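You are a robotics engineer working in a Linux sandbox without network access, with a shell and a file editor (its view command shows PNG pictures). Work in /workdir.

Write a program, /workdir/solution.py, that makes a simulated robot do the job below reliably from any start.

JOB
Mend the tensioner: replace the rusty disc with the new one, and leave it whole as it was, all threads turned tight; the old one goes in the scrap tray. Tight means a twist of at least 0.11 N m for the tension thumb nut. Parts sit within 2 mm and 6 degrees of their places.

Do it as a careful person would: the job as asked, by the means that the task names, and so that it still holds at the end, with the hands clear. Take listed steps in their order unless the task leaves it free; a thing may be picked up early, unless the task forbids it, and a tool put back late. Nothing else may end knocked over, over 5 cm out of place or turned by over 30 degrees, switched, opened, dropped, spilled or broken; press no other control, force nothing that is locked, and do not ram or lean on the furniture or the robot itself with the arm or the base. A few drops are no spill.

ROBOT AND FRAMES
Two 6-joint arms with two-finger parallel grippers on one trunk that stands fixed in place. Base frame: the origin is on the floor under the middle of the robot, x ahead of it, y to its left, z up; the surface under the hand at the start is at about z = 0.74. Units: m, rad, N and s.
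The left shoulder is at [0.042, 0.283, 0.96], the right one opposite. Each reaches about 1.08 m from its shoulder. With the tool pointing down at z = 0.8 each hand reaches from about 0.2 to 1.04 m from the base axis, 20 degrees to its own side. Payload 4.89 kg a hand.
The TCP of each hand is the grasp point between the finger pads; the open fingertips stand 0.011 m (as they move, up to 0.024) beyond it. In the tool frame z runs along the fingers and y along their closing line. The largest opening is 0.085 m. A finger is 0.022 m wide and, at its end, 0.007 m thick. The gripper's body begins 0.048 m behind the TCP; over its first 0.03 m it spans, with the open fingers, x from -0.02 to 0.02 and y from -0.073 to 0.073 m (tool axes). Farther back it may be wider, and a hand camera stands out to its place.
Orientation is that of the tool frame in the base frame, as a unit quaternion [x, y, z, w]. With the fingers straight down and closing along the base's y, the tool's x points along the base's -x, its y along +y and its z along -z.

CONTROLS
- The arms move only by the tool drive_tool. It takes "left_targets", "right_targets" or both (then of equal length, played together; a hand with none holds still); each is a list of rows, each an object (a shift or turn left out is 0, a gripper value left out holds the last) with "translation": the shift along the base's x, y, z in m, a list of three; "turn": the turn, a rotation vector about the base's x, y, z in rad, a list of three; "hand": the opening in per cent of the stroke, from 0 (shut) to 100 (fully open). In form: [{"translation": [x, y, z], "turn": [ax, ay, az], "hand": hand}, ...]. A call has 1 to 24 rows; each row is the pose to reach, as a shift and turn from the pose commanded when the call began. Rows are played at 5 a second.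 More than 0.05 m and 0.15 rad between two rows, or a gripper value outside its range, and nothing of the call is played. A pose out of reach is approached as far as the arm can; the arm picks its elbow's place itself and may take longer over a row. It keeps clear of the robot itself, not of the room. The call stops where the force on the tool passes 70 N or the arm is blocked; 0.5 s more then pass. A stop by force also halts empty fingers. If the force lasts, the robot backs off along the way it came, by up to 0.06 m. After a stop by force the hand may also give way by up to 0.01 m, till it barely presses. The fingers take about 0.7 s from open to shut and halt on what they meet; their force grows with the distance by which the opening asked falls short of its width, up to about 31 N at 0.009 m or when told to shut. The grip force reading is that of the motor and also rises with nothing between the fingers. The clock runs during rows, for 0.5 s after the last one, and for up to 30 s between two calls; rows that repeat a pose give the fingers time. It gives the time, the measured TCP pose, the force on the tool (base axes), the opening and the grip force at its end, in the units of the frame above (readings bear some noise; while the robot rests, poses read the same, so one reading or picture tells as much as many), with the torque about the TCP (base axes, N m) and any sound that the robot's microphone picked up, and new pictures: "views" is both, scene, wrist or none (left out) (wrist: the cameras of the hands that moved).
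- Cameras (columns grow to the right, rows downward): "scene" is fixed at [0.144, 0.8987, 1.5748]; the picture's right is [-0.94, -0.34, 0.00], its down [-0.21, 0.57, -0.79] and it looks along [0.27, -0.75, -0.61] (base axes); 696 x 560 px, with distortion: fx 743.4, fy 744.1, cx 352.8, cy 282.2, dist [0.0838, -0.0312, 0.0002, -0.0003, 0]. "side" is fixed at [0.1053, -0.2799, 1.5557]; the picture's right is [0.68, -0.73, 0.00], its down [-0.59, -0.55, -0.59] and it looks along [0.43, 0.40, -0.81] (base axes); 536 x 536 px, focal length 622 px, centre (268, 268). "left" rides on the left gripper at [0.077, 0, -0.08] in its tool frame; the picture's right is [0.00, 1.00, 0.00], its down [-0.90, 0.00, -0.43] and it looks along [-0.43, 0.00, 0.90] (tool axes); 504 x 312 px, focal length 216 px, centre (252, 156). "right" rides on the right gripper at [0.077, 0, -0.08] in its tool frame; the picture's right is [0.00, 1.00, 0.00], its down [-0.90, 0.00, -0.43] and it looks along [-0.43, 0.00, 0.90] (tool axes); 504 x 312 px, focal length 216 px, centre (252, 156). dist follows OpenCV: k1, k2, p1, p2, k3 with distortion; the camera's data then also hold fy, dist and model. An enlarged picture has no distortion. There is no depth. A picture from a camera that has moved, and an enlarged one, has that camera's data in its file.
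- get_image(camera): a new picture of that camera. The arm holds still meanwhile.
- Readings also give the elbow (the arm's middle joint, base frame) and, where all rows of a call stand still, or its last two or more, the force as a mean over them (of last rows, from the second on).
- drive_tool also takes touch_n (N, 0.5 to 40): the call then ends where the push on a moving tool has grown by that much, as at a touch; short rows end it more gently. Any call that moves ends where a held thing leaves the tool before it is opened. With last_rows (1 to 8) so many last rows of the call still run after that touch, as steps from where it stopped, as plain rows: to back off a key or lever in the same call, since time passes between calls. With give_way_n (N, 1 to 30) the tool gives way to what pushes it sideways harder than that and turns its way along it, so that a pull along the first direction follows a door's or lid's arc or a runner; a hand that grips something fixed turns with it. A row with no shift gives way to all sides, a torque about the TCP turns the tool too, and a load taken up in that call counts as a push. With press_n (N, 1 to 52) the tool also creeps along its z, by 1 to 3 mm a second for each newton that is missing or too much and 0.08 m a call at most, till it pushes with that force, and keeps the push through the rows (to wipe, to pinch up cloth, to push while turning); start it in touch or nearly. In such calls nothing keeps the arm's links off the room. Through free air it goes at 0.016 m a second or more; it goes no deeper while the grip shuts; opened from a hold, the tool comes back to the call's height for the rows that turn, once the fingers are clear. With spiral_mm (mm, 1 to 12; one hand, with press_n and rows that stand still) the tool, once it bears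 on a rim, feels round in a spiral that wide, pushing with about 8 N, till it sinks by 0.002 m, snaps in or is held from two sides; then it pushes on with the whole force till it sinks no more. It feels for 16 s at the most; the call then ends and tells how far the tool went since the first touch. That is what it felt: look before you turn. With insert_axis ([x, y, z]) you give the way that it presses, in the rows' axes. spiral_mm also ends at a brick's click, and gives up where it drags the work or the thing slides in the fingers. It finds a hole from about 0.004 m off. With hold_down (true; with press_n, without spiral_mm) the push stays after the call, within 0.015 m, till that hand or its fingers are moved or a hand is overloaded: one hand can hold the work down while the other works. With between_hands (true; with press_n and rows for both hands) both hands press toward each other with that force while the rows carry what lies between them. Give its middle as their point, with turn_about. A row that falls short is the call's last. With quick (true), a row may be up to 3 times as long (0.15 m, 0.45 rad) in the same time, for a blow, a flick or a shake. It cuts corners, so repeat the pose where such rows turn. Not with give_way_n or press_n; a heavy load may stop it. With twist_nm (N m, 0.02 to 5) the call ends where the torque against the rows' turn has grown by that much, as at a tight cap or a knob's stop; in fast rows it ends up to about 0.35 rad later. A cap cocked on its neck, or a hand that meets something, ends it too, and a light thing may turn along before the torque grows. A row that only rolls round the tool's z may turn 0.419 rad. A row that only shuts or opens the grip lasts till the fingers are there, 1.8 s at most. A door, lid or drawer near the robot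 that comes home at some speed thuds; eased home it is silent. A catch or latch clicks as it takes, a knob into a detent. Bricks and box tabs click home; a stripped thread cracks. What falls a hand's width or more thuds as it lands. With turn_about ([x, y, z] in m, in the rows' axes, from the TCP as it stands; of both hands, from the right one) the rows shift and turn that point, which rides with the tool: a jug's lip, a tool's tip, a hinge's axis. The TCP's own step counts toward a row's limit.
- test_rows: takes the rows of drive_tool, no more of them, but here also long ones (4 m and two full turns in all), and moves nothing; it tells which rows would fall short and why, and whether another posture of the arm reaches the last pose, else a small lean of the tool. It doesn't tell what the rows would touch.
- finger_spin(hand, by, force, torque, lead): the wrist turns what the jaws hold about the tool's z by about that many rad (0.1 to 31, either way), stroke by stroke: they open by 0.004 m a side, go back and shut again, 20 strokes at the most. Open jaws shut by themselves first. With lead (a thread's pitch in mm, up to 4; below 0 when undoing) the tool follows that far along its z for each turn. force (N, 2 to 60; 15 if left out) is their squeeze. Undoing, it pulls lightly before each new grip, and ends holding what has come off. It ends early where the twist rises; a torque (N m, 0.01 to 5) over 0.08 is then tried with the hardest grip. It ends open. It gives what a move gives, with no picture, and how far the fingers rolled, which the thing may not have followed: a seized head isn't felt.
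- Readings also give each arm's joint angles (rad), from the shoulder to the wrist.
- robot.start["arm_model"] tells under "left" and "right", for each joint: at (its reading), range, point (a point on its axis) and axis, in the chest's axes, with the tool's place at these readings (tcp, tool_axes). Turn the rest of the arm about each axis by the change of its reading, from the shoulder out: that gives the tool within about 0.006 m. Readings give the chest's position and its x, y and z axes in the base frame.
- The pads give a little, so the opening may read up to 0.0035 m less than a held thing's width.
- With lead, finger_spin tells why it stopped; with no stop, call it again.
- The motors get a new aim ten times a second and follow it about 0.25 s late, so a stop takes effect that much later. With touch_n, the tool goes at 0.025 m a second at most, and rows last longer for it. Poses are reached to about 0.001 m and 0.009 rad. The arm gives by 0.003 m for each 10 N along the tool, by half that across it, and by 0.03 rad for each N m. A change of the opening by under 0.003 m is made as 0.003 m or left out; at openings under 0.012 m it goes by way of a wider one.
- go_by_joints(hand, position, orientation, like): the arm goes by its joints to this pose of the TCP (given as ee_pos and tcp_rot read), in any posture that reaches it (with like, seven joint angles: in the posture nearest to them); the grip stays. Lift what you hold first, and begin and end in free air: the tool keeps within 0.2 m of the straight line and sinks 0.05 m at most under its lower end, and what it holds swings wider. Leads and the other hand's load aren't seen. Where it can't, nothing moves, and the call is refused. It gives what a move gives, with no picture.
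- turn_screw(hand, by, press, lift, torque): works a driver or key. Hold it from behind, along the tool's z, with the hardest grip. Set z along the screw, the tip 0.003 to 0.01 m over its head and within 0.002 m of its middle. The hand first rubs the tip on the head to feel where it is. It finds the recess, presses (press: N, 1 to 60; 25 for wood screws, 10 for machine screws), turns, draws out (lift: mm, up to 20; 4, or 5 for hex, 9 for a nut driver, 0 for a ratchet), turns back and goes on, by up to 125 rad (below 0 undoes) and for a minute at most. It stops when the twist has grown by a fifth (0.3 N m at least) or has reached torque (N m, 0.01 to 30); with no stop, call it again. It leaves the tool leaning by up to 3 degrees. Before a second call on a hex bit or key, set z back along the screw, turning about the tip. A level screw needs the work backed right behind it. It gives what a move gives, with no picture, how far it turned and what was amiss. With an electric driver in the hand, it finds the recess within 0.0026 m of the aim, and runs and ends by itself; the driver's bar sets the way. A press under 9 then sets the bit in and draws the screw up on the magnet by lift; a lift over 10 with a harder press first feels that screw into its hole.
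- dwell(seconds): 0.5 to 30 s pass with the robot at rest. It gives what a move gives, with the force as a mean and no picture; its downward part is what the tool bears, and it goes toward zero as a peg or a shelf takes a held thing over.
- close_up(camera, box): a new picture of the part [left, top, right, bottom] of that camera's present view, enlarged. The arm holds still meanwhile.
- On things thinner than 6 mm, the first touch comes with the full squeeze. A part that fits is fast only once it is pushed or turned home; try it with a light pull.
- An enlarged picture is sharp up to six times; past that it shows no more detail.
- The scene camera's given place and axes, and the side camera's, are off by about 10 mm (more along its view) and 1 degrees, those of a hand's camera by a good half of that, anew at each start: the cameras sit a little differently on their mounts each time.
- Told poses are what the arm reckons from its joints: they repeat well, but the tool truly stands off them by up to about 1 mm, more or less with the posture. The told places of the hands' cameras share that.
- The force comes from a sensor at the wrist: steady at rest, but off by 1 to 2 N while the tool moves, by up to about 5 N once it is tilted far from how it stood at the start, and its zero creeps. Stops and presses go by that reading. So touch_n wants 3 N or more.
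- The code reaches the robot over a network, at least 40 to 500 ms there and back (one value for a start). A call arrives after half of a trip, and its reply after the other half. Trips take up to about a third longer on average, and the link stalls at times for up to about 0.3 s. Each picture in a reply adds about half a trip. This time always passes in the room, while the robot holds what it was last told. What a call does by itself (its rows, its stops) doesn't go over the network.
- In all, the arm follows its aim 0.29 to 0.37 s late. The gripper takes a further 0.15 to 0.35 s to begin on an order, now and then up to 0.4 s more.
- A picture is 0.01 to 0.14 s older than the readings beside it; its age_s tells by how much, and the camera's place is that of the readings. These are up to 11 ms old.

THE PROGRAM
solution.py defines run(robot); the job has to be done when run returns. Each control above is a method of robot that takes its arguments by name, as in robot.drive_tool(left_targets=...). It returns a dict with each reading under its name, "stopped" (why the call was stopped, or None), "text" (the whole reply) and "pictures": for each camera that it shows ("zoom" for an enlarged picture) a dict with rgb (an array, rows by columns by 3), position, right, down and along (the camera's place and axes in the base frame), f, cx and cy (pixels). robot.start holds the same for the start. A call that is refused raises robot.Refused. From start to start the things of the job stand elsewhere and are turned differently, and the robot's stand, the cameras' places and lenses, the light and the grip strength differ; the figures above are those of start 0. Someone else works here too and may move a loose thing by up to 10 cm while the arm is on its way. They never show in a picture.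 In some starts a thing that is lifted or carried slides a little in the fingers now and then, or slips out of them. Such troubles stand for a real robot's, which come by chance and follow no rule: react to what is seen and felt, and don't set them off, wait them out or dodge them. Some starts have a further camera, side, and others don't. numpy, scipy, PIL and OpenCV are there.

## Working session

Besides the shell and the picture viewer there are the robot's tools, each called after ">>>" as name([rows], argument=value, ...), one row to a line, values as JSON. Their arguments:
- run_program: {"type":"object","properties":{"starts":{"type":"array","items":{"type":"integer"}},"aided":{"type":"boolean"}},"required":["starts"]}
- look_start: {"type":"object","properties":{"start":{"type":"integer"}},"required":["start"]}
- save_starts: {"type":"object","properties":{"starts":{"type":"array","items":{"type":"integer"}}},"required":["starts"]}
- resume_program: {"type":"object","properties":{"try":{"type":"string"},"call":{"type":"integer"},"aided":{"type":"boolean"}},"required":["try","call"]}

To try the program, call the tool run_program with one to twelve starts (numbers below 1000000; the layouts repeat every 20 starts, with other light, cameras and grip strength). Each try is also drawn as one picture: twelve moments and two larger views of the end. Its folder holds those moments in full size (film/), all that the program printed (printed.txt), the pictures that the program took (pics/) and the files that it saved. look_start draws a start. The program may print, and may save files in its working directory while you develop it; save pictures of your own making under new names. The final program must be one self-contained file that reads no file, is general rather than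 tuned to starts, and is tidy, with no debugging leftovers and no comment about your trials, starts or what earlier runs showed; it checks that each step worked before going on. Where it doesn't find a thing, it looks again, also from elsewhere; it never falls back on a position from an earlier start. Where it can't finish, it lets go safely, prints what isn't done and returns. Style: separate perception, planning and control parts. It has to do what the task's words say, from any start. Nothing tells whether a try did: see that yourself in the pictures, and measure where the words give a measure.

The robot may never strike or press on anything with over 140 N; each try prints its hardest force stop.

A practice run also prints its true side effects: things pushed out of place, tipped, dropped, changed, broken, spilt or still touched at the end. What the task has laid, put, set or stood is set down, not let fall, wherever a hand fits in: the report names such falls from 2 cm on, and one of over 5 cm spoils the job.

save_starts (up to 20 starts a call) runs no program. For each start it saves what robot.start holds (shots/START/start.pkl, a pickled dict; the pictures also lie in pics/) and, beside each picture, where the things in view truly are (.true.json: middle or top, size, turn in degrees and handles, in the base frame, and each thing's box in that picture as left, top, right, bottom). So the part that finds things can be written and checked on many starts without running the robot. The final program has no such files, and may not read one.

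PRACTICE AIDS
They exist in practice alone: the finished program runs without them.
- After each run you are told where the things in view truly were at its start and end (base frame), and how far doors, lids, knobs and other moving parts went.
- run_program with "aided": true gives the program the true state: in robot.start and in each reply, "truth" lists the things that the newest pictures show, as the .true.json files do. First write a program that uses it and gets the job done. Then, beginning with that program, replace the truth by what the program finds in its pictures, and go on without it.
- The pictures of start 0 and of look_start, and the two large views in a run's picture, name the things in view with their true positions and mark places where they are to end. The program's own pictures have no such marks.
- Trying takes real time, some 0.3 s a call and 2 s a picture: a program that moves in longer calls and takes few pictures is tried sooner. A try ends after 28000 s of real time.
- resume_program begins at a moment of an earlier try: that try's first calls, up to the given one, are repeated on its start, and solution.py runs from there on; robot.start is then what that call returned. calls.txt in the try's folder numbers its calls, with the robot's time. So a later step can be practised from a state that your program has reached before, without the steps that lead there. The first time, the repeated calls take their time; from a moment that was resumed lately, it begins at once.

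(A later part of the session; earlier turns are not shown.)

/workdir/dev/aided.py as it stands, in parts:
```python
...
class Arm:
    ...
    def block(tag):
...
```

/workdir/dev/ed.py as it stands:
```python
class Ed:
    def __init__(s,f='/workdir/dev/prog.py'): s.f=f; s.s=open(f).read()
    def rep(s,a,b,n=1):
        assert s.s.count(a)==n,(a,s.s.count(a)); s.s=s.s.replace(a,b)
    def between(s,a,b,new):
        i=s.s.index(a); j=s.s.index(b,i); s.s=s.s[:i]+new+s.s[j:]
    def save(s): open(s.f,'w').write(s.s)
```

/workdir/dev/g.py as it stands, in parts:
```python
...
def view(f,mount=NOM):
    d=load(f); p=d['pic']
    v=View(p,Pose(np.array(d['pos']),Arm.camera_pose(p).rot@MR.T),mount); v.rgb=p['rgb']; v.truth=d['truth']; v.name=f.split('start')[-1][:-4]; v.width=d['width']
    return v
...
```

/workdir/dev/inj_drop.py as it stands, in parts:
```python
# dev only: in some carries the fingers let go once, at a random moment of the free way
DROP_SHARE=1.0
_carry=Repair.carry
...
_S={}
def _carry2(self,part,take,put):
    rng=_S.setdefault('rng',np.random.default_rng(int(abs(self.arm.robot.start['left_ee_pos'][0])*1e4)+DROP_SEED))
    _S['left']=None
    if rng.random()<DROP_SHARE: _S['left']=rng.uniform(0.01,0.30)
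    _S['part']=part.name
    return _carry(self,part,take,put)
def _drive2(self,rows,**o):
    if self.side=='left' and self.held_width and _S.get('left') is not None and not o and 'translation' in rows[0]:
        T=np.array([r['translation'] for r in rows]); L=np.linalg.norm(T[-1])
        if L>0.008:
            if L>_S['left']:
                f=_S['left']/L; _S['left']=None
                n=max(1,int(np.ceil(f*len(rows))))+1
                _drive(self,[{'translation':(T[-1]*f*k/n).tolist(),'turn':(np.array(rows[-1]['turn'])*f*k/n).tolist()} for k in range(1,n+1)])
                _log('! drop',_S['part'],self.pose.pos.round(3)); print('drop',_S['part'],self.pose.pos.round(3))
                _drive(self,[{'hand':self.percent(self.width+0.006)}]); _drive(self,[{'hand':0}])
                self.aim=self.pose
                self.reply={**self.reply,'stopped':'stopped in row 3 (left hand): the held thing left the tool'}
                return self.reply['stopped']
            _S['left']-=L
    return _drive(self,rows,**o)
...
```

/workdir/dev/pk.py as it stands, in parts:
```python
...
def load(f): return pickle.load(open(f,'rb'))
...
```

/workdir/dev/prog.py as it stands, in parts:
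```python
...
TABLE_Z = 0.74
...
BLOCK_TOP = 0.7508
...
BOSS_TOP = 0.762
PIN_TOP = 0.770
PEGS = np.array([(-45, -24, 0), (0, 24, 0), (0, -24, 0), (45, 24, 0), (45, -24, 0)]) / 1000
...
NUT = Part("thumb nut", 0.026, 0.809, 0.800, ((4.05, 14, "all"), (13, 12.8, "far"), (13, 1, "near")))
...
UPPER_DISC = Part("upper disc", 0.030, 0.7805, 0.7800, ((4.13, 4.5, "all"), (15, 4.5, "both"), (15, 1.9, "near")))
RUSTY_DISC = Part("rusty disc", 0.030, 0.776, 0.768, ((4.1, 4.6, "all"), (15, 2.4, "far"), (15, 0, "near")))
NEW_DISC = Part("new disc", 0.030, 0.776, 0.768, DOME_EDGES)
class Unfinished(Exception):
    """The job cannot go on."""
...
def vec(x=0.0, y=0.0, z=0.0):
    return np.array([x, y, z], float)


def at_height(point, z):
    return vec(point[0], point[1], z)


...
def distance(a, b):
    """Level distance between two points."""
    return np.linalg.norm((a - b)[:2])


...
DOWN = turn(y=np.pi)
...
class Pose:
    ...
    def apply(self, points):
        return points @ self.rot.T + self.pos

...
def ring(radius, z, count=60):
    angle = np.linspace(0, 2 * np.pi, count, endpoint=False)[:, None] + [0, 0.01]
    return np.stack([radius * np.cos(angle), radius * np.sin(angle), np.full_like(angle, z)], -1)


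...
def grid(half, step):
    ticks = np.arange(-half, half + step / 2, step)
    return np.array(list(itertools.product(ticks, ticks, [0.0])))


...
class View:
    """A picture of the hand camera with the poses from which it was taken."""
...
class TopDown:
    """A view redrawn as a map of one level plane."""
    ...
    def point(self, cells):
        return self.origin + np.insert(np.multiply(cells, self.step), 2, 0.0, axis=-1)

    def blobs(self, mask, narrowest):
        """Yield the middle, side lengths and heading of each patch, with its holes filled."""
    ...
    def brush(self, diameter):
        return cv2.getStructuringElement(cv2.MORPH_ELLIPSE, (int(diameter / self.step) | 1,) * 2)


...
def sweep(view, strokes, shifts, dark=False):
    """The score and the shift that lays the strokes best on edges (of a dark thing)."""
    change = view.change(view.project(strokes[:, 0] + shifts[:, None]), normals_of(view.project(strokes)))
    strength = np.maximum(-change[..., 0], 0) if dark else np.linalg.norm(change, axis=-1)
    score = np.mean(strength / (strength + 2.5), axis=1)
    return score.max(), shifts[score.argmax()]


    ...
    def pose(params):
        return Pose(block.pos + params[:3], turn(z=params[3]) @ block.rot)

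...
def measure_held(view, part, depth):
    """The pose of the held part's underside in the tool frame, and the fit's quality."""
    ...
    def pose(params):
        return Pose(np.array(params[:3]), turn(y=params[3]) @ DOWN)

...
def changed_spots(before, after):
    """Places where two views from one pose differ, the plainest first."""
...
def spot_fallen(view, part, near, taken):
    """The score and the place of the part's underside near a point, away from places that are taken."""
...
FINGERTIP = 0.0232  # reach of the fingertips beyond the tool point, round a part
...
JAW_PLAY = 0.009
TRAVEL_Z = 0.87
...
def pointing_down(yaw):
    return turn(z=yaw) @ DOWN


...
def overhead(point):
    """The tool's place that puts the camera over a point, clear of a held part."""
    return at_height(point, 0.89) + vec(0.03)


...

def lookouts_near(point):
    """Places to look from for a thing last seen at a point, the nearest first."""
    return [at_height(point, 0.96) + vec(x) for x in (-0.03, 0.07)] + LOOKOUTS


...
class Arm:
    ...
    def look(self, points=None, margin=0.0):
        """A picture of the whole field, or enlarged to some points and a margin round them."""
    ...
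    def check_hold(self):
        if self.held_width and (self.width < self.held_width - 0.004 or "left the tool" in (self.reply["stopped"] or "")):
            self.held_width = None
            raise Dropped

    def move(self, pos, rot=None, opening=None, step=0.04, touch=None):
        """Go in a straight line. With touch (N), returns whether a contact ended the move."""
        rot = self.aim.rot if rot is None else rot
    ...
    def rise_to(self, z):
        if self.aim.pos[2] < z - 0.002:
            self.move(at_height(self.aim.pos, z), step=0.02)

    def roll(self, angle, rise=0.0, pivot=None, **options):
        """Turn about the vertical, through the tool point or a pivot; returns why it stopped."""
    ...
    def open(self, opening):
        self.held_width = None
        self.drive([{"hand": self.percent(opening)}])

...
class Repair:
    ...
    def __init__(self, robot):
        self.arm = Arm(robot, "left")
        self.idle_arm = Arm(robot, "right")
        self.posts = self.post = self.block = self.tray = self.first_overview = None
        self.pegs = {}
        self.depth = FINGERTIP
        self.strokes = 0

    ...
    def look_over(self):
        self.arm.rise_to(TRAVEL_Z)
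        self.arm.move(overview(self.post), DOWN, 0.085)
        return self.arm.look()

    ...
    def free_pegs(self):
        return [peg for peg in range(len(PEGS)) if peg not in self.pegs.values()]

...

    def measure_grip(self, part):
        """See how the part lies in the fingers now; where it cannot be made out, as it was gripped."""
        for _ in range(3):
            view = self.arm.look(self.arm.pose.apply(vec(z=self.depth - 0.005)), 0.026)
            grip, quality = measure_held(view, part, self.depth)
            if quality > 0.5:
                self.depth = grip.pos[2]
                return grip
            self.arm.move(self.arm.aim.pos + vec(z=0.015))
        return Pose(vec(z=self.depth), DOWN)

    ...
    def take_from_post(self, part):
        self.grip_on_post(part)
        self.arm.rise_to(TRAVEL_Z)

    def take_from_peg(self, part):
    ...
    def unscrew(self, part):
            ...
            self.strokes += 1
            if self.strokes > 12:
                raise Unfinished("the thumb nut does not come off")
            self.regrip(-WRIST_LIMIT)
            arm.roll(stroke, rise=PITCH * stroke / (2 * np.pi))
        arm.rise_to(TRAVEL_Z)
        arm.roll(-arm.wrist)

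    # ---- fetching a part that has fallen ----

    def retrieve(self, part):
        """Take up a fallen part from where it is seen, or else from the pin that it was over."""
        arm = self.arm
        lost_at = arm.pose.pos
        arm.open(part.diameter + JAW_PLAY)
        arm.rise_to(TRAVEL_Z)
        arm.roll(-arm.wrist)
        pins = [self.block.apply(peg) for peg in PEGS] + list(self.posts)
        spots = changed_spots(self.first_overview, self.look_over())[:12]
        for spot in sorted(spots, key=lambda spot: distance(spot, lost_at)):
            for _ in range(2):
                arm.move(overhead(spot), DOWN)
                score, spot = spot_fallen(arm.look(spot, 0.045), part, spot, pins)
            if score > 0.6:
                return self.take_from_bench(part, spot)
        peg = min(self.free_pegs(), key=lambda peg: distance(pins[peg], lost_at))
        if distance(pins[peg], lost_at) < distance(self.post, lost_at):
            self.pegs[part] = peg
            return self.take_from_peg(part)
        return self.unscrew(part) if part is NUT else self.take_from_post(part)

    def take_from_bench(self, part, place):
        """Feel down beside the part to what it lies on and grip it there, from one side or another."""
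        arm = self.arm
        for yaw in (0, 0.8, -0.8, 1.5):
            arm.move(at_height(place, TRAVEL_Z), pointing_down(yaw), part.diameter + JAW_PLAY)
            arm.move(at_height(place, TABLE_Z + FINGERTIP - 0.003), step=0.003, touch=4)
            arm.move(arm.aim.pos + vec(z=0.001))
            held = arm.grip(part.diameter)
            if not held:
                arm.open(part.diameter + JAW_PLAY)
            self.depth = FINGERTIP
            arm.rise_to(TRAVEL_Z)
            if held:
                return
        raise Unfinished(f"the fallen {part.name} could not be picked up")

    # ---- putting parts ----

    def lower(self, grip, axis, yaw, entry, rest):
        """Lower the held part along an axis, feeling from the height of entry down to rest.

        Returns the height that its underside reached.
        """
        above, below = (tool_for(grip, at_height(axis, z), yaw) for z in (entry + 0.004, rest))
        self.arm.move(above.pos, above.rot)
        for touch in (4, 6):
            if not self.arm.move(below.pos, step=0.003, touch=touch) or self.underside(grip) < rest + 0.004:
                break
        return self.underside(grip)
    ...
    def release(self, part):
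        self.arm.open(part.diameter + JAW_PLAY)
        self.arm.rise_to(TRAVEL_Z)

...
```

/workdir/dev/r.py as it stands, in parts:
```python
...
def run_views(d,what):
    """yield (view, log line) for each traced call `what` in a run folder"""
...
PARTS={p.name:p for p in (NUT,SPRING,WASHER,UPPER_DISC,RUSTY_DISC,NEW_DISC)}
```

>>> run_program(starts=[1,4,5,8,12,15], aided=true)

```text
start 1: the program ran to its end; ended at 247 s after 153 calls; force stops 0; side effects: tension worn was dropped, not set down; picture: runs/020_start1/film.png
truly, at the start (base frame, m): disc middle [0.452, 0.133, 0.764], turned -91.0 degrees; disc middle [0.565, 0.014, 0.783], turned -90.0 degrees; release washer middle [0.565, 0.014, 0.788], turned -90.0 degrees; tension spring middle [0.565, 0.014, 0.8], turned -90.0 degrees; disc middle [0.565, -0.054, 0.778], turned -90.0 degrees; disc middle [0.565, -0.054, 0.783], turned -90.0 degrees; release washer middle [0.565, -0.054, 0.788], turned -90.0 degrees; tension spring middle [0.565, -0.054, 0.8], turned -90.0 degrees; tension thumb nut middle [0.565, 0.014, 0.816], turned -90.0 degrees; tension thumb nut middle [0.565, -0.054, 0.816], turned -90.0 degrees; rusty disc middle [0.565, 0.014, 0.778], turned -90.0 degrees; scrap tray top [0.448, -0.09, 0.744], turned -83.0 degrees; leaflet middle [0.852, -0.112, 0.873], turned -90.0 degrees; die spring middle [0.605, -0.365, 0.762], turned -90.0 degrees; eyelet anvil middle [0.51, -0.335, 0.76], turned -90.0 degrees; die spring middle [0.605, -0.43, 0.762], turned -90.0 degrees
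truly, at the end (base frame, m): disc middle [0.509, 0.108, 0.754], turned -156.0 degrees; disc middle [0.474, 0.146, 0.764], turned -87.0 degrees; release washer middle [0.529, 0.057, 0.751], turned -171.0 degrees; tension spring middle [0.491, -0.079, 0.749], turned 98.0 degrees; disc middle [0.565, -0.054, 0.778], turned -90.0 degrees; disc middle [0.565, -0.054, 0.783], turned -90.0 degrees; release washer middle [0.565, -0.054, 0.788], turned -90.0 degrees; tension spring middle [0.565, -0.054, 0.8], turned -90.0 degrees; tension thumb nut middle [0.48, 0.16, 0.759], turned -110.0 degrees; tension thumb nut middle [0.565, -0.054, 0.816], turned -90.0 degrees; rusty disc middle [0.499, -0.054, 0.742], turned 44.0 degrees; scrap tray top [0.442, -0.093, 0.744], turned -80.0 degrees; peg block middle [0.477, 0.177, 0.755], turned -91.0 degrees; scrap tray middle [0.442, -0.093, 0.751], turned -80.0 degrees; eyelet anvil middle [0.51, -0.455, 0.76], turned -90.0 degrees; leaflet middle [0.852, -0.112, 0.873], turned -90.0 degrees
thumb [-1, 0, 759] 0; sprin [-35, -124, 749] 0; washe [-12, 4, 751] 90; upper [-1, 0, 768] 179; rusty [-28, -31, 742] 180; new d [3, 2, 754] 0; calls 153 sim None real 296

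start 4: the program ran to its end; ended at 256 s after 159 calls; force stops 0; side effects: tension worn was dropped, not set down; picture: runs/020_start4/film.png
truly, at the start (base frame, m): disc middle [0.474, 0.185, 0.764], turned -73.0 degrees; disc middle [0.565, 0.064, 0.783], turned -90.0 degrees; release washer middle [0.565, 0.064, 0.788], turned -90.0 degrees; tension spring middle [0.565, 0.064, 0.8], turned -90.0 degrees; disc middle [0.565, -0.004, 0.778], turned -90.0 degrees; disc middle [0.565, -0.004, 0.783], turned -90.0 degrees; release washer middle [0.565, -0.004, 0.788], turned -90.0 degrees; tension spring middle [0.565, -0.004, 0.8], turned -90.0 degrees; tension thumb nut middle [0.565, 0.064, 0.816], turned -90.0 degrees; tension thumb nut middle [0.565, -0.004, 0.816], turned -90.0 degrees; rusty disc middle [0.565, 0.064, 0.778], turned -90.0 degrees; scrap tray top [0.448, -0.032, 0.744], turned -77.0 degrees; die spring middle [0.605, -0.315, 0.762], turned -90.0 degrees; eyelet anvil middle [0.51, -0.285, 0.76], turned -90.0 degrees; die spring middle [0.605, -0.38, 0.762], turned -90.0 degrees; hook anvil middle [0.51, -0.325, 0.76], turned -90.0 degrees
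truly, at the end (base frame, m): disc middle [0.475, 0.185, 0.764], turned -73.0 degrees; disc middle [0.546, 0.135, 0.742], turned 90.0 degrees; release washer middle [0.501, 0.2, 0.755], turned 154.0 degrees; tension spring middle [0.508, 0.181, 0.761], turned -94.0 degrees; disc middle [0.565, -0.004, 0.778], turned -90.0 degrees; disc middle [0.565, -0.004, 0.783], turned -90.0 degrees; release washer middle [0.565, -0.004, 0.788], turned -90.0 degrees; tension spring middle [0.565, -0.004, 0.8], turned -90.0 degrees; tension thumb nut middle [0.494, 0.221, 0.762], turned -143.0 degrees; tension thumb nut middle [0.565, -0.004, 0.816], turned -90.0 degrees; rusty disc middle [0.438, -0.07, 0.746], turned -92.0 degrees; scrap tray top [0.448, -0.032, 0.744], turned -77.0 degrees; peg block middle [0.485, 0.235, 0.755], turned -73.0 degrees; scrap tray middle [0.448, -0.032, 0.751], turned -77.0 degrees; leaflet middle [0.758, 0.123, 0.873], turned -90.0 degrees; eyelet anvil middle [0.51, -0.405, 0.76], turned -90.0 degrees
thumb [1, -2, 764] 29; sprin [1, 0, 761] 0; washe unseen; upper [-1, -10, 742] 0; rusty [1, -26, 746] 0; the new disc could not be gripped on its peg
calls 159 sim 256.0 real 289

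start 5: the program ran to its end; ended at 245 s after 152 calls; force stops 0; side effects: none; picture: runs/020_start5/film.png
truly, at the start (base frame, m): disc middle [0.416, 0.202, 0.764], turned -116.0 degrees; disc middle [0.565, 0.064, 0.783], turned -90.0 degrees; release washer middle [0.565, 0.064, 0.788], turned -90.0 degrees; tension spring middle [0.565, 0.064, 0.8], turned -90.0 degrees; disc middle [0.565, -0.004, 0.778], turned -90.0 degrees; disc middle [0.565, -0.004, 0.783], turned -90.0 degrees; release washer middle [0.565, -0.004, 0.788], turned -90.0 degrees; tension spring middle [0.565, -0.004, 0.8], turned -90.0 degrees; tension thumb nut middle [0.565, 0.064, 0.816], turned -90.0 degrees; tension thumb nut middle [0.565, -0.004, 0.816], turned -90.0 degrees; rusty disc middle [0.565, 0.064, 0.778], turned -90.0 degrees; scrap tray top [0.554, -0.149, 0.744], turned -55.0 degrees; peg block middle [0.457, 0.232, 0.755], turned -116.0 degrees; eyelet anvil middle [0.51, -0.285, 0.76], turned -90.0 degrees; scrap tray middle [0.554, -0.149, 0.751], turned -55.0 degrees; hook anvil middle [0.51, -0.325, 0.76], turned -90.0 degrees
truly, at the end (base frame, m): disc middle [0.494, 0.246, 0.754], turned 45.0 degrees; disc middle [0.485, 0.117, 0.742], turned 24.0 degrees; release washer middle [0.505, 0.176, 0.743], turned -89.0 degrees; tension spring middle [0.524, 0.072, 0.748], turned -28.0 degrees; disc middle [0.565, -0.004, 0.778], turned -90.0 degrees; disc middle [0.565, -0.004, 0.783], turned -90.0 degrees; release washer middle [0.565, -0.004, 0.788], turned -90.0 degrees; tension spring middle [0.565, -0.004, 0.8], turned -90.0 degrees; tension thumb nut middle [0.527, 0.154, 0.747], turned -118.0 degrees; tension thumb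 nut middle [0.565, -0.004, 0.816], turned -90.0 degrees; rusty disc middle [0.567, 0.016, 0.766], turned -180.0 degrees; scrap tray top [0.554, -0.149, 0.744], turned -55.0 degrees; peg block middle [0.457, 0.232, 0.755], turned -116.0 degrees; leaflet middle [0.832, 0.026, 0.873], turned -102.0 degrees; eyelet anvil middle [0.51, -0.405, 0.76], turned -90.0 degrees; eyelet anvil middle [0.51, -0.365, 0.76], turned -90.0 degrees
thumb [42, -23, 747] 180; sprin [-1, 0, 749] 0; washe [0, 1, 743] 0; upper [2, -45, 742] 180; rusty [-15, -10, 766] 75; new d [27, 23, 754] 180; calls 152 sim None real 287

start 8: the program ran to its end; ended at 278 s after 151 calls; force stops 0; side effects: tension worn was dropped, not set down; picture: runs/020_start8/film.png
truly, at the start (base frame, m): disc middle [0.523, 0.211, 0.764], turned -102.0 degrees; disc middle [0.565, 0.064, 0.783], turned -90.0 degrees; release washer middle [0.565, 0.064, 0.788], turned -90.0 degrees; tension spring middle [0.565, 0.064, 0.8], turned -90.0 degrees; disc middle [0.565, -0.004, 0.778], turned -90.0 degrees; disc middle [0.565, -0.004, 0.783], turned -90.0 degrees; release washer middle [0.565, -0.004, 0.788], turned -90.0 degrees; tension spring middle [0.565, -0.004, 0.8], turned -90.0 degrees; tension thumb nut middle [0.565, 0.064, 0.816], turned -90.0 degrees; tension thumb nut middle [0.565, -0.004, 0.816], turned -90.0 degrees; rusty disc middle [0.565, 0.064, 0.778], turned -90.0 degrees; scrap tray top [0.596, -0.167, 0.744], turned -82.0 degrees; peg block middle [0.556, 0.249, 0.755], turned -102.0 degrees; eyelet anvil middle [0.51, -0.285, 0.76], turned -90.0 degrees; hook anvil middle [0.51, -0.325, 0.76], turned -90.0 degrees; scrap tray middle [0.596, -0.167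, 0.751], turned -82.0 degrees
truly, at the end (base frame, m): disc middle [0.617, 0.052, 0.742], turned 24.0 degrees; disc middle [0.537, 0.232, 0.754], turned -105.0 degrees; release washer middle [0.563, 0.232, 0.755], turned -89.0 degrees; tension spring middle [0.422, 0.276, 0.748], turned -111.0 degrees; disc middle [0.565, -0.004, 0.778], turned -90.0 degrees; disc middle [0.565, -0.004, 0.783], turned -90.0 degrees; release washer middle [0.565, -0.004, 0.788], turned -90.0 degrees; tension spring middle [0.565, -0.004, 0.8], turned -90.0 degrees; tension thumb nut middle [0.568, 0.18, 0.759], turned -121.0 degrees; tension thumb nut middle [0.565, -0.004, 0.816], turned -90.0 degrees; rusty disc middle [0.58, -0.095, 0.742], turned 134.0 degrees; scrap tray top [0.596, -0.168, 0.744], turned -82.0 degrees; leaflet middle [0.796, -0.086, 0.873], turned -82.0 degrees; peg block middle [0.556, 0.249, 0.755], turned -102.0 degrees; scrap tray middle [0.596, -0.168, 0.751], turned -82.0 degrees; eyelet anvil middle [0.51, -0.405, 0.76], turned -90.0 degrees
thumb [0, 1, 759] 0; sprin [-135, 161, 748] 90; washe [-1, -1, 755] 0; upper [-4, -13, 754] 180; rusty [4, -4, 742] 180; new d [42, -93, 742] 180; calls 151 sim None real 307

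start 12: the program ran to its end; ended at 249 s after 154 calls; force stops 0; side effects: tension worn was dropped, not set down; picture: runs/020_start12/film.png
truly, at the start (base frame, m): disc middle [0.419, 0.114, 0.764], turned -92.0 degrees; disc middle [0.565, 0.064, 0.783], turned -90.0 degrees; release washer middle [0.565, 0.064, 0.788], turned -90.0 degrees; tension spring middle [0.565, 0.064, 0.8], turned -90.0 degrees; disc middle [0.565, -0.004, 0.778], turned -90.0 degrees; disc middle [0.565, -0.004, 0.783], turned -90.0 degrees; release washer middle [0.565, -0.004, 0.788], turned -90.0 degrees; tension spring middle [0.565, -0.004, 0.8], turned -90.0 degrees; tension thumb nut middle [0.565, 0.064, 0.816], turned -90.0 degrees; tension thumb nut middle [0.565, -0.004, 0.816], turned -90.0 degrees; rusty disc middle [0.565, 0.064, 0.778], turned -90.0 degrees; scrap tray top [0.533, -0.125, 0.744], turned -114.0 degrees; eyelet anvil middle [0.51, -0.285, 0.76], turned -90.0 degrees; die spring middle [0.605, -0.315, 0.762], turned -90.0 degrees; scrap tray middle [0.533, -0.125, 0.751], turned -114.0 degrees; hook anvil middle [0.51, -0.325, 0.76], turned -90.0 degrees
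truly, at the end (base frame, m): disc middle [0.496, 0.109, 0.749], turned -178.0 degrees; disc middle [0.44, 0.171, 0.754], turned -90.0 degrees; release washer middle [0.561, 0.14, 0.743], turned 124.0 degrees; tension spring middle [0.515, 0.102, 0.749], turned -102.0 degrees; disc middle [0.565, -0.004, 0.778], turned -90.0 degrees; disc middle [0.565, -0.004, 0.783], turned -90.0 degrees; release washer middle [0.565, -0.004, 0.788], turned -90.0 degrees; tension spring middle [0.565, -0.004, 0.8], turned -90.0 degrees; tension thumb nut middle [0.468, 0.139, 0.764], turned 119.0 degrees; tension thumb nut middle [0.565, -0.004, 0.816], turned -90.0 degrees; rusty disc middle [0.547, 0.04, 0.754], turned 33.0 degrees; scrap tray top [0.533, -0.125, 0.744], turned -114.0 degrees; peg block middle [0.444, 0.158, 0.755], turned -92.0 degrees; leaflet middle [0.793, 0.102, 0.873], turned -102.0 degrees; scrap tray middle [0.533, -0.125, 0.751], turned -114.0 degrees; eyelet anvil middle [0.51, -0.405, 0.76], turned -90.0 degrees
thumb [2, 20, 764] 148; sprin [0, 1, 749] 0; washe [33, 37, 743] 0; upper [1, -7, 754] 180; rusty [-28, 13, 754] 180; new d [-52, 41, 749] 143; calls 154 sim None real 278

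start 15: the program ran to its end; ended at 262 s after 145 calls; force stops 0; side effects: tension worn was dropped, not set down; picture: runs/020_start15/film.png
truly, at the start (base frame, m): disc middle [0.741, 0.25, 0.764], turned -91.0 degrees; disc middle [0.665, 0.164, 0.783], turned -90.0 degrees; release washer middle [0.665, 0.164, 0.788], turned -90.0 degrees; tension spring middle [0.665, 0.164, 0.8], turned -90.0 degrees; disc middle [0.665, 0.096, 0.778], turned -90.0 degrees; disc middle [0.665, 0.096, 0.783], turned -90.0 degrees; release washer middle [0.665, 0.096, 0.788], turned -90.0 degrees; tension spring middle [0.665, 0.096, 0.8], turned -90.0 degrees; tension thumb nut middle [0.665, 0.164, 0.816], turned -90.0 degrees; tension thumb nut middle [0.665, 0.096, 0.816], turned -90.0 degrees; rusty disc middle [0.665, 0.164, 0.778], turned -90.0 degrees; scrap tray top [0.733, 0.02, 0.744], turned 76.0 degrees; eyelet anvil middle [0.61, -0.185, 0.76], turned -90.0 degrees; hook anvil middle [0.61, -0.225, 0.76], turned -90.0 degrees; eyelet anvil middle [0.61, -0.265, 0.76], turned -90.0 degrees; die spring middle [0.705, -0.215, 0.762], turned -90.0 degrees
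truly, at the end (base frame, m): disc middle [0.741, 0.25, 0.764], turned -89.0 degrees; disc middle [0.709, 0.265, 0.748], turned -91.0 degrees; release washer middle [0.728, 0.222, 0.751], turned -37.0 degrees; tension spring middle [0.822, 0.305, 0.748], turned 166.0 degrees; disc middle [0.665, 0.096, 0.778], turned -90.0 degrees; disc middle [0.665, 0.096, 0.783], turned -90.0 degrees; release washer middle [0.665, 0.096, 0.788], turned -90.0 degrees; tension spring middle [0.665, 0.096, 0.8], turned -90.0 degrees; tension thumb nut middle [0.659, 0.393, 0.752], turned -49.0 degrees; tension thumb nut middle [0.665, 0.096, 0.816], turned -90.0 degrees; rusty disc middle [0.743, -0.018, 0.746], turned -80.0 degrees; scrap tray top [0.732, 0.018, 0.744], turned 75.0 degrees; peg block middle [0.765, 0.295, 0.755], turned -91.0 degrees; leaflet middle [0.958, 0.13, 0.873], turned -93.0 degrees; scrap tray middle [0.732, 0.018, 0.751], turned 75.0 degrees; hook punch middle [0.61, -0.655, 0.768], turned -90.0 degrees
thumb [-33, 199, 752] 90; sprin [124, 111, 748] 90; washe [-6, -2, 751] 60; upper [-21, 1, 748] 147; rusty [10, -52, 746] 0; the peg block could not be measured
calls 145 sim None real 294
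```

```bash
cd /workdir && cat > /tmp/t6.py <<'EOF'
import sys; sys.path.insert(0,'/workdir/dev')
from r import *
def V(p):
    v=View(dict(rgb=p['rgb'],f=p['f'],cx=p['c'][0]+.5,cy=p['c'][1]+.5),Pose(*p['tool']),Pose(*p['mount'])); v.rgb=p['rgb']; return v
def changed(before, after, centre):
    old, new = (TopDown(view, BLOCK_TOP, 0.0015, centre, 0.3) for view in (before, after))
    play = new.brush(0.006)
    change = np.linalg.norm(np.maximum(0, np.maximum(new.lab - cv2.dilate(old.lab, play), cv2.erode(old.lab, play) - new.lab)),axis=-1)
    return [(m,s) for m, s, _ in new.blobs((change > TH) & old.seen, 0.009)],change
def in_line(view,spot,pin,heights):
    ray=(view.camera.pos-spot)/(view.camera.pos-spot)[2]
    return min(distance(spot+ray*(z-spot[2]),pin) for z in np.linspace(*heights,9))
R=[r for f in sorted(glob.glob('/workdir/runs/020_*/drops.pkl')) for r in pickle.load(open(f,'rb'))]
TH=float(sys.argv[1])
for r in R:
    a,b=V(r['before']),V(r['after']); blk=Pose(*r['block'])
    S,ch=changed(a,b,r['post'])
    S=[(m,s) for m,s in S if in_line(b,m,r['post'],(0.776,0.823))>0.012 and all(in_line(b,m,blk.apply(p),(0.762,0.78))>0.01 for p in PEGS) and m[0]<r['post'][0]+0.12]
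    t=r['true']; c=np.array(t['centre']) if t else vec()
    o=f"{r['part'][:5]} t{t and t['tilt']} z{c[2]:.3f} "+' '.join(f"[d{distance(m,c)*1000:.0f} {s[0]*1000:.0f}x{s[1]*1000:.0f}]" for m,s in S)
    if 'close' in r and len(sys.argv)>2:
        part=PARTS[r['part']]; sc,p=spot_fallen(V(r['close']),part,r['near'],[]); o+=f"  -> {sc:.2f} e{distance(p,c)*1000:.1f}"
    print(o)
EOF
python3 /tmp/t6.py 4 c
cat > /tmp/t7.py <<'EOF'
import sys; sys.path.insert(0,'/workdir/dev')
from r import *
D=[]
for d in sorted(glob.glob('/workdir/runs/01[237]_*')):
    for v,l in run_views(d,'measure_held'):
        part=PARTS[re.match(r'\* measure_held (.*) ->',l)[1]]
        if part in (NEW_DISC,UPPER_DISC):
            z=eval(re.search(r'\(\[(.*?)\]',l)[1])[2]/1000
            q=measure_held(v,part,z)[1]; q2=measure_held(v,NEW_DISC if part is UPPER_DISC else UPPER_DISC,z)[1]
            D.append((part is NEW_DISC,q,q2,q-q2))
D=np.array(D)
for k in (0,1): print(k,np.percentile(D[D[:,0]==k,1:],[0,5,20,50,100],axis=0).T)
EOF
python3 /tmp/t7.py
```

```text
thumb t0 z0.759 [d184 13x13] [d179 10x8] [d3 58x55] [d219 17x9]  -> 0.65 e0.5
sprin t0 z0.749 [d5 46x34]  -> 0.63 e0.6
washe t90 z0.751 [d0 28x27]  -> 0.41 e0.8
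upper t179 z0.768 [d4 48x31]  -> 0.60 e0.3
rusty t180 z0.742 [d48 10x7] [d52 7x5] [d8 85x45] [d107 63x17]  -> 0.75 e0.4
new d t0 z0.754 [d201 16x6] [d223 12x10] [d245 12x9] [d214 15x11] [d193 10x9] [d207 10x7] [d184 7x5] [d190 10x5] [d204 9x7] [d204 7x5] [d166 7x5] [d159 7x5] [d214 20x10] [d219 15x9] [d122 8x8] [d181 9x8] [d122 9x8] [d159 18x10] [d192 8x6] [d145 7x5] [d161 10x7] [d121 9x8] [d117 8x6] [d116 7x5] [d133 8x6] [d102 9x8] [d134 13x7] [d106 8x8] [d3 41x31] [d174 19x9] [d146 9x6] [d173 7x5] [d127 10x8] [d97 7x5] [d156 9x6] [d96 7x5] [d141 14x9] [d89 26x14] [d109 11x10] [d188 21x10] [d176 14x6] [d152 8x8] [d138 16x12] [d215 8x6] [d262 7x5]  -> 0.69 e0.6
thumb t148 z0.764 [d1 38x35] [d165 29x19]  -> 0.52 e1.8
sprin t0 z0.749 [d4 45x39]  -> 0.56 e0.4
washe t0 z0.743 [d1 43x38] [d73 22x14]  -> 0.82 e0.3
upper t180 z0.754 [d1 36x34] [d200 7x5]  -> 0.70 e0.3
rusty t180 z0.754 [d2 34x31]  -> 0.75 e0.6
new d t143 z0.749 [d3 32x31] [d30 13x10]  -> 0.39 e1.7
thumb t90 z0.752 [d6 40x38] [d277 36x26]  -> 0.35 e2.8
sprin t90 z0.748 
washe t60 z0.751 [d1 24x21]  -> 0.42 e1.4
upper t147 z0.748 [d5 41x33]  -> 0.65 e0.5
rusty t0 z0.746 [d5 34x33]  -> 0.65 e0.8
thumb t29 z0.764 [d195 52x12] [d6 54x48] [d232 17x13]  -> 0.49 e3.5
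sprin t0 z0.761 [d216 15x3] [d214 6x5] [d244 14x8] [d160 12x7] [d199 14x12] [d165 40x13] [d151 19x18] [d144 14x12] [d176 9x8] [d191 15x15] [d157 78x32] [d129 7x5] [d151 12x9] [d148 15x14] [d137 30x17] [d134 11x7] [d158 16x14] [d122 9x8] [d164 12x10] [d214 28x20] [d172 8x8] [d130 10x9] [d121 20x19] [d164 7x5] [d168 72x71] [d148 26x11] [d137 12x9] [d109 33x15] [d155 7x5] [d93 18x10] [d77 7x5] [d105 7x5] [d112 9x8] [d142 13x10] [d90 15x9] [d125 13x7] [d83 21x19] [d127 8x8] [d102 20x12] [d181 65x24] [d125 9x6] [d59 8x8] [d112 13x9] [d61 20x11] [d83 7x5] [d79 12x11] [d49 9x8] [d125 15x10] [d107 25x11] [d71 8x8] [d100 11x9] [d2 34x22] [d66 8x6] [d118 9x7] [d87 12x8] [d56 7x5] [d114 52x16] [d134 7x5] [d131 7x5] [d54 10x8] [d106 9x8] [d132 24x12] [d57 7x5] [d90 23x19] [d86 19x10] [d64 8x8] [d68 21x11] [d131 25x14] [d135 8x6] [d172 104x23] [d83 7x5] [d96 46x17] [d143 7x5] [d89 8x8] [d84 24x12] [d135 15x14] [d117 7x5] [d130 7x5] [d174 18x14] [d131 26x10] [d116 7x5] [d178 7x5] [d124 10x8] [d125 18x7] [d175 8x6] [d137 15x8] [d184 11x9] [d129 25x16] [d186 10x6] [d158 16x7] [d181 7x5] [d140 15x12] [d168 15x8] [d223 99x46] [d218 9x8] [d182 7x5] [d187 37x27] [d249 12x8] [d238 7x5] [d290 15x13] [d248 8x6] [d340 7x5] [d346 7x5]  -> 0.71 e0.6
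washe tNone z0.000 [d537 74x40] [d539 8x6]
upper t0 z0.742 [d5 31x28]  -> 0.62 e0.9
rusty t0 z0.746 [d460 10x6] [d225 9x6] [d250 7x5] [d1 37x37]  -> 0.63 e2.4
thumb t180 z0.747 [d4 42x39] [d146 33x22]  -> 0.57 e0.8
sprin t0 z0.749 [d5 52x44]  -> 0.59 e0.7
washe t0 z0.743 [d2 34x30]  -> 0.81 e0.7
upper t180 z0.742 [d9 37x26] [d57 40x30]  -> 0.58 e0.6
rusty t75 z0.766 [d3 40x20]  -> 0.34 e19.8
new d t180 z0.754 [d0 42x34]  -> 0.70 e0.1
thumb t0 z0.759 [d7 48x39]  -> 0.60 e1.6
sprin t90 z0.748 [d93 6x3] [d110 6x5] [d84 10x5] [d234 14x10] [d85 7x5] [d208 27x18] [d169 57x22] [d110 20x18] [d242 32x15] [d84 42x38] [d55 18x16] [d54 12x6] [d210 7x5] [d47 8x6] [d40 9x6] [d78 51x24] [d87 19x13] [d157 9x7] [d31 10x5] [d50 21x17] [d60 7x5] [d230 8x8] [d46 8x6] [d41 22x8] [d52 7x5] [d55 30x17] [d239 7x5] [d139 7x5] [d6 27x24] [d46 8x6] [d52 9x6] [d219 16x10] [d98 19x11] [d72 10x7] [d204 8x8] [d43 8x8] [d230 22x14] [d72 11x8] [d60 22x16] [d81 16x8] [d218 9x8] [d61 24x17] [d241 8x6] [d72 8x6] [d71 9x6] [d80 53x27] [d87 12x10] [d103 8x6] [d113 8x6] [d253 34x24] [d236 8x6] [d99 7x5] [d100 11x7] [d278 20x14] [d140 15x9] [d111 40x24] [d230 7x5] [d118 21x17] [d281 8x6] [d265 9x9] [d224 15x12] [d136 28x20] [d263 15x10] [d202 17x7] [d220 9x6] [d146 30x13] [d139 20x12] [d139 18x12] [d252 23x9] [d177 39x19] [d272 10x8] [d165 14x14] [d232 9x8] [d183 9x6] [d133 71x30] [d173 13x9] [d163 37x15] [d176 24x12] [d190 8x8] [d185 12x10] [d243 8x6] [d279 53x18] [d201 9x9] [d203 23x12] [d207 64x30] [d297 14x13] [d227 31x16] [d220 21x18] [d229 21x16] [d230 17x10] [d310 7x5] [d242 7x5] [d325 19x10] [d252 9x7] [d268 10x10] [d266 7x5] [d339 15x9] [d300 34x17] [d277 13x11] [d353 7x5] [d357 7x5] [d278 22x13] [d368 7x5] [d289 18x9] [d298 23x12] [d296 20x13] [d390 8x8] [d324 7x5] [d357 7x5] [d364 7x5] [d470 10x9]  ->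 0.50 e6.7
washe t0 z0.755 [d4 36x34]  -> 0.71 e1.0
upper t180 z0.754 [d5 38x27]  -> 0.65 e0.9
rusty t180 z0.742 [d6 36x32]  -> 0.74 e0.7
new d t180 z0.742 [d5 42x38]  -> 0.56 e0.8
0 [[ 0.591  0.77   0.833  0.859  0.918]
 [ 0.439  0.48   0.51   0.562  0.687]
 [-0.009  0.186  0.245  0.284  0.42 ]]
1 [[0.684 0.719 0.74  0.789 0.877]
 [0.525 0.528 0.562 0.583 0.735]
 [0.076 0.105 0.117 0.187 0.27 ]]
```

```bash
cd /workdir && python3 - <<'EOF'
import sys; sys.path.insert(0,'/workdir/dev')
from ed import Ed
e=Ed()
e.between('def changed_spots','''# ======================================================================================
# Planning''','''def changed_spots(before, after, centre):
    """The middles of part-sized patches in which two views from one pose differ."""
    old, new = (TopDown(view, BLOCK_TOP, 0.0015, centre, 0.27) for view in (before, after))
    lab = new.lab * np.median(old.lab[new.seen, 0] / (new.lab[new.seen, 0] + 0.1))
    play = new.brush(0.006)
    excess = np.maximum(lab - cv2.dilate(old.lab, play), cv2.erode(old.lab, play) - lab).clip(0)
    patches = new.blobs((np.linalg.norm(excess, axis=-1) > 6) & old.seen, 0.009)
    return [middle for middle, sides, _ in patches if np.all((sides > 0.014) & (sides < 0.07))]


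def shows_on_pin(view, spot, pin):
    """Whether the line of sight to a spot passes through a part on a peg or post."""
    ray = (view.camera.pos - spot) / (view.camera.pos - spot)[2]
    return min(distance(spot + ray * (z - spot[2]), pin) for z in np.arange(BOSS_TOP, pin[2] + 0.01, 0.005)) < 0.012


def find_flat_part(view, part, near):
    """The underside of a part that lies flat near a point, or None."""
    strokes = np.concatenate([ring(radius / 1000, z / 1000, int(4 * radius)) for radius, z, _ in part.edges[:2]])
    shifts = grid(0.012, 0.0005)
    trials = [(*sweep(view, strokes + at_height(near, z), shifts), z) for z in np.arange(TABLE_Z, PIN_TOP, 0.005)]
    score, shift, z = max(trials, key=lambda trial: trial[0])
    return at_height(near + shift, z) if score > 0.53 else None


''')
e.save()
EOF
cat > /tmp/t6.py <<'EOF'
import sys; sys.path.insert(0,'/workdir/dev')
from r import *
def V(p):
    v=View(dict(rgb=p['rgb'],f=p['f'],cx=p['c'][0]+.5,cy=p['c'][1]+.5),Pose(*p['tool']),Pose(*p['mount'])); v.rgb=p['rgb']; return v
R=[r for f in sorted(glob.glob('/workdir/runs/020_*/drops.pkl')) for r in pickle.load(open(f,'rb'))]
for r in R:
    a,b=V(r['before']),V(r['after']); blk=Pose(*r['block'])
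    pins=[at_height(blk.apply(p),PIN_TOP) for p in PEGS]+list(r['posts'])
    S=[m for m in changed_spots(a,b,r['post']) if not any(shows_on_pin(b,m,p) for p in pins) and m[0]<r['post'][0]+0.12]
    t=r['true']; c=np.array(t['centre']) if t else vec()
    o=f"{r['part'][:5]} t{t and t['tilt']} "+' '.join(f"d{distance(m,c)*1000:.0f}" for m in S)
    if 'close' in r:
        part=PARTS[r['part']]; p=find_flat_part(V(r['close']),part,r['near']); o+=" no" if p is None else f" e{distance(p,c)*1000:.1f}"
    print(o,end=' | ')
EOF
python3 /tmp/t6.py
```

```text
thumb t0 d2 d217 e0.5 | sprin t0 d0 e0.6 | washe t90 d3 no | upper t179 d1 e0.3 | rusty t180 d6 e0.4 | new d t0 d6 d16 e0.6 | thumb t148 d1 no | sprin t0 d5 e0.4 | washe t0 d4 e0.3 | upper t180 d0 e0.3 | rusty t180 d1 e0.6 | new d t143 d4 no | thumb t90 d6 d280 no | sprin t90  | washe t60 d3 no | upper t147 d4 e0.5 | rusty t0 d5 e0.8 | thumb t29 d3 d233 no | sprin t0 d3 e0.6 | washe tNone d529 d540 | upper t0 d5 e0.9 | rusty t0 d2 e2.4 | thumb t180 d5 e0.8 | sprin t0 d7 e0.7 | washe t0 d3 e0.7 | upper t180 d7 d61 e0.6 | rusty t75 d4 no | new d t180 d2 e0.1 | thumb t0 d5 d20 e1.6 | sprin t90 d7 no | washe t0 d2 e1.0 | upper t180 d5 e0.9 | rusty t180 d5 e0.7 | new d t180 d7 e0.8 | 
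```

```bash
cd /workdir && python3 - <<'EOF'
import sys; sys.path.insert(0,'/workdir/dev')
from ed import Ed
e=Ed()
e.between('    # ---- fetching a part that has fallen ----','    # ---- putting parts ----','''    # ---- fetching a part that has fallen ----

    def retrieve(self, part):
        """Take up a fallen part from where it is seen to lie, or else from the pin that it was over."""
        arm = self.arm
        lost_at = arm.pose.pos
        arm.open(part.diameter + JAW_PLAY)
        arm.rise_to(TRAVEL_Z)
        arm.roll(-arm.wrist)
        pins = [at_height(self.block.apply(peg), PIN_TOP) for peg in PEGS] + list(self.posts)
        view = self.look_over()
        spots = changed_spots(self.reference, view, self.post)
        spots = [spot for spot in spots if within_work(spot, self.post) and not any(shows_on_pin(view, spot, pin) for pin in pins)]
        for spot in sorted(spots, key=lambda spot: distance(spot, lost_at))[:3]:
            arm.move(overhead(spot), DOWN)
            place = find_flat_part(arm.look(spot, 0.04), part, spot)
            if place is not None and all(distance(place, pin) > 0.01 for pin in pins):
                return self.take_from_bench(part, place)
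        if distance(lost_at, self.post) < 0.01:
            return self.unscrew(part) if part is NUT else self.take_from_post(part)
        for peg in self.free_pegs():
            if distance(lost_at, pins[peg]) < 0.01:
                self.pegs[part] = peg
                return self.take_from_peg(part)
        raise Unfinished(f"the {part.name} has fallen and is not seen lying flat within reach")

    def take_from_bench(self, part, place):
        """Feel down beside the part to what it lies on and grip it there, from one side or another."""
        arm = self.arm
        for yaw in (0, 0.8, -0.8, 1.5):
            arm.move(at_height(place, TRAVEL_Z), pointing_down(yaw), part.diameter + JAW_PLAY)
            arm.move(at_height(place, TABLE_Z + FINGERTIP - 0.003), step=0.003, touch=4)
            arm.move(arm.aim.pos + vec(z=0.001))
            if arm.pose.pos[2] - FINGERTIP < place[2] + 0.012 and arm.grip(part.diameter):
                break
            self.release(part)
        else:
            raise Unfinished(f"the fallen {part.name} could not be picked up")
        self.depth = FINGERTIP
        arm.rise_to(TRAVEL_Z)
        if part is not RUSTY_DISC and not held_right_way_up(self.look_at_fingers(), part, self.depth):
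            raise Unfinished(f"the fallen {part.name} lies the wrong way up")

''')
e.rep('''def changed_spots(''','''def held_right_way_up(view, part, depth):
    """Whether the held part looks as it does on the post, and not like a disc turned over."""
    quality = measure_held(view, part, depth)[1]
    turned_over = {NEW_DISC: UPPER_DISC, UPPER_DISC: NEW_DISC}.get(part, part)
    return quality > max(0.5, measure_held(view, turned_over, depth)[1] - 0.04)


def changed_spots(''')
e.rep('''def lookouts_near(point):''','''def within_work(point, post):
    """Whether the hand can go over a point and keep clear of what stands behind the tensioner."""
    return point[0] < post[0] + 0.1 and distance(point, post) < 0.27


def lookouts_near(point):''')
e.rep('''            view = self.arm.look(self.arm.pose.apply(vec(z=self.depth - 0.005)), 0.026)
            grip, quality = measure_held(view, part, self.depth)
''','''            grip, quality = measure_held(self.look_at_fingers(), part, self.depth)
''')
e.rep('''    def measure_grip(self, part):''','''    def look_at_fingers(self):
        return self.arm.look(self.arm.pose.apply(vec(z=self.depth - 0.005)), 0.026)

    def measure_grip(self, part):''')
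e.s=e.s.replace('self.first_overview','self.reference')
e.rep('''            raise Dropped

    def hover_over_post''','''            raise Dropped
        self.reference = self.look_over()

    def hover_over_post''')
e.save()
b=open('/workdir/dev/build.py').read().replace("spot_fallen","find_flat_part held_right_way_up"); open('/workdir/dev/build.py','w').write(b)
EOF
python3 - <<'EOF'
s=open('/workdir/dev/inj_drop.py').read()
s=s.replace("if rng.random()<DROP_SHARE: _S['left']=rng.uniform(0.01,0.30)","""n=_S['n']=_S.get('n',0)+1
    far=_S.setdefault('far',int(rng.integers(2,11)))
    if n==far: _S['left']=rng.uniform(0.08,0.2)
    elif rng.random()<DROP_SHARE: _S['left']=rng.uniform(0.002,0.03)""").replace("DROP_SHARE=1.0","DROP_SHARE=0.45")
s=s.replace("print('drop',_S['part'],self.pose.pos.round(3))","print('drop',_S['n'],_S['part'][:5],self.pose.pos.round(3),end='; ')")
open('/workdir/dev/inj_drop.py','w').write(s)
EOF
python3 dev/build.py dev/inj_drop.py
```

```text
(no output)
```

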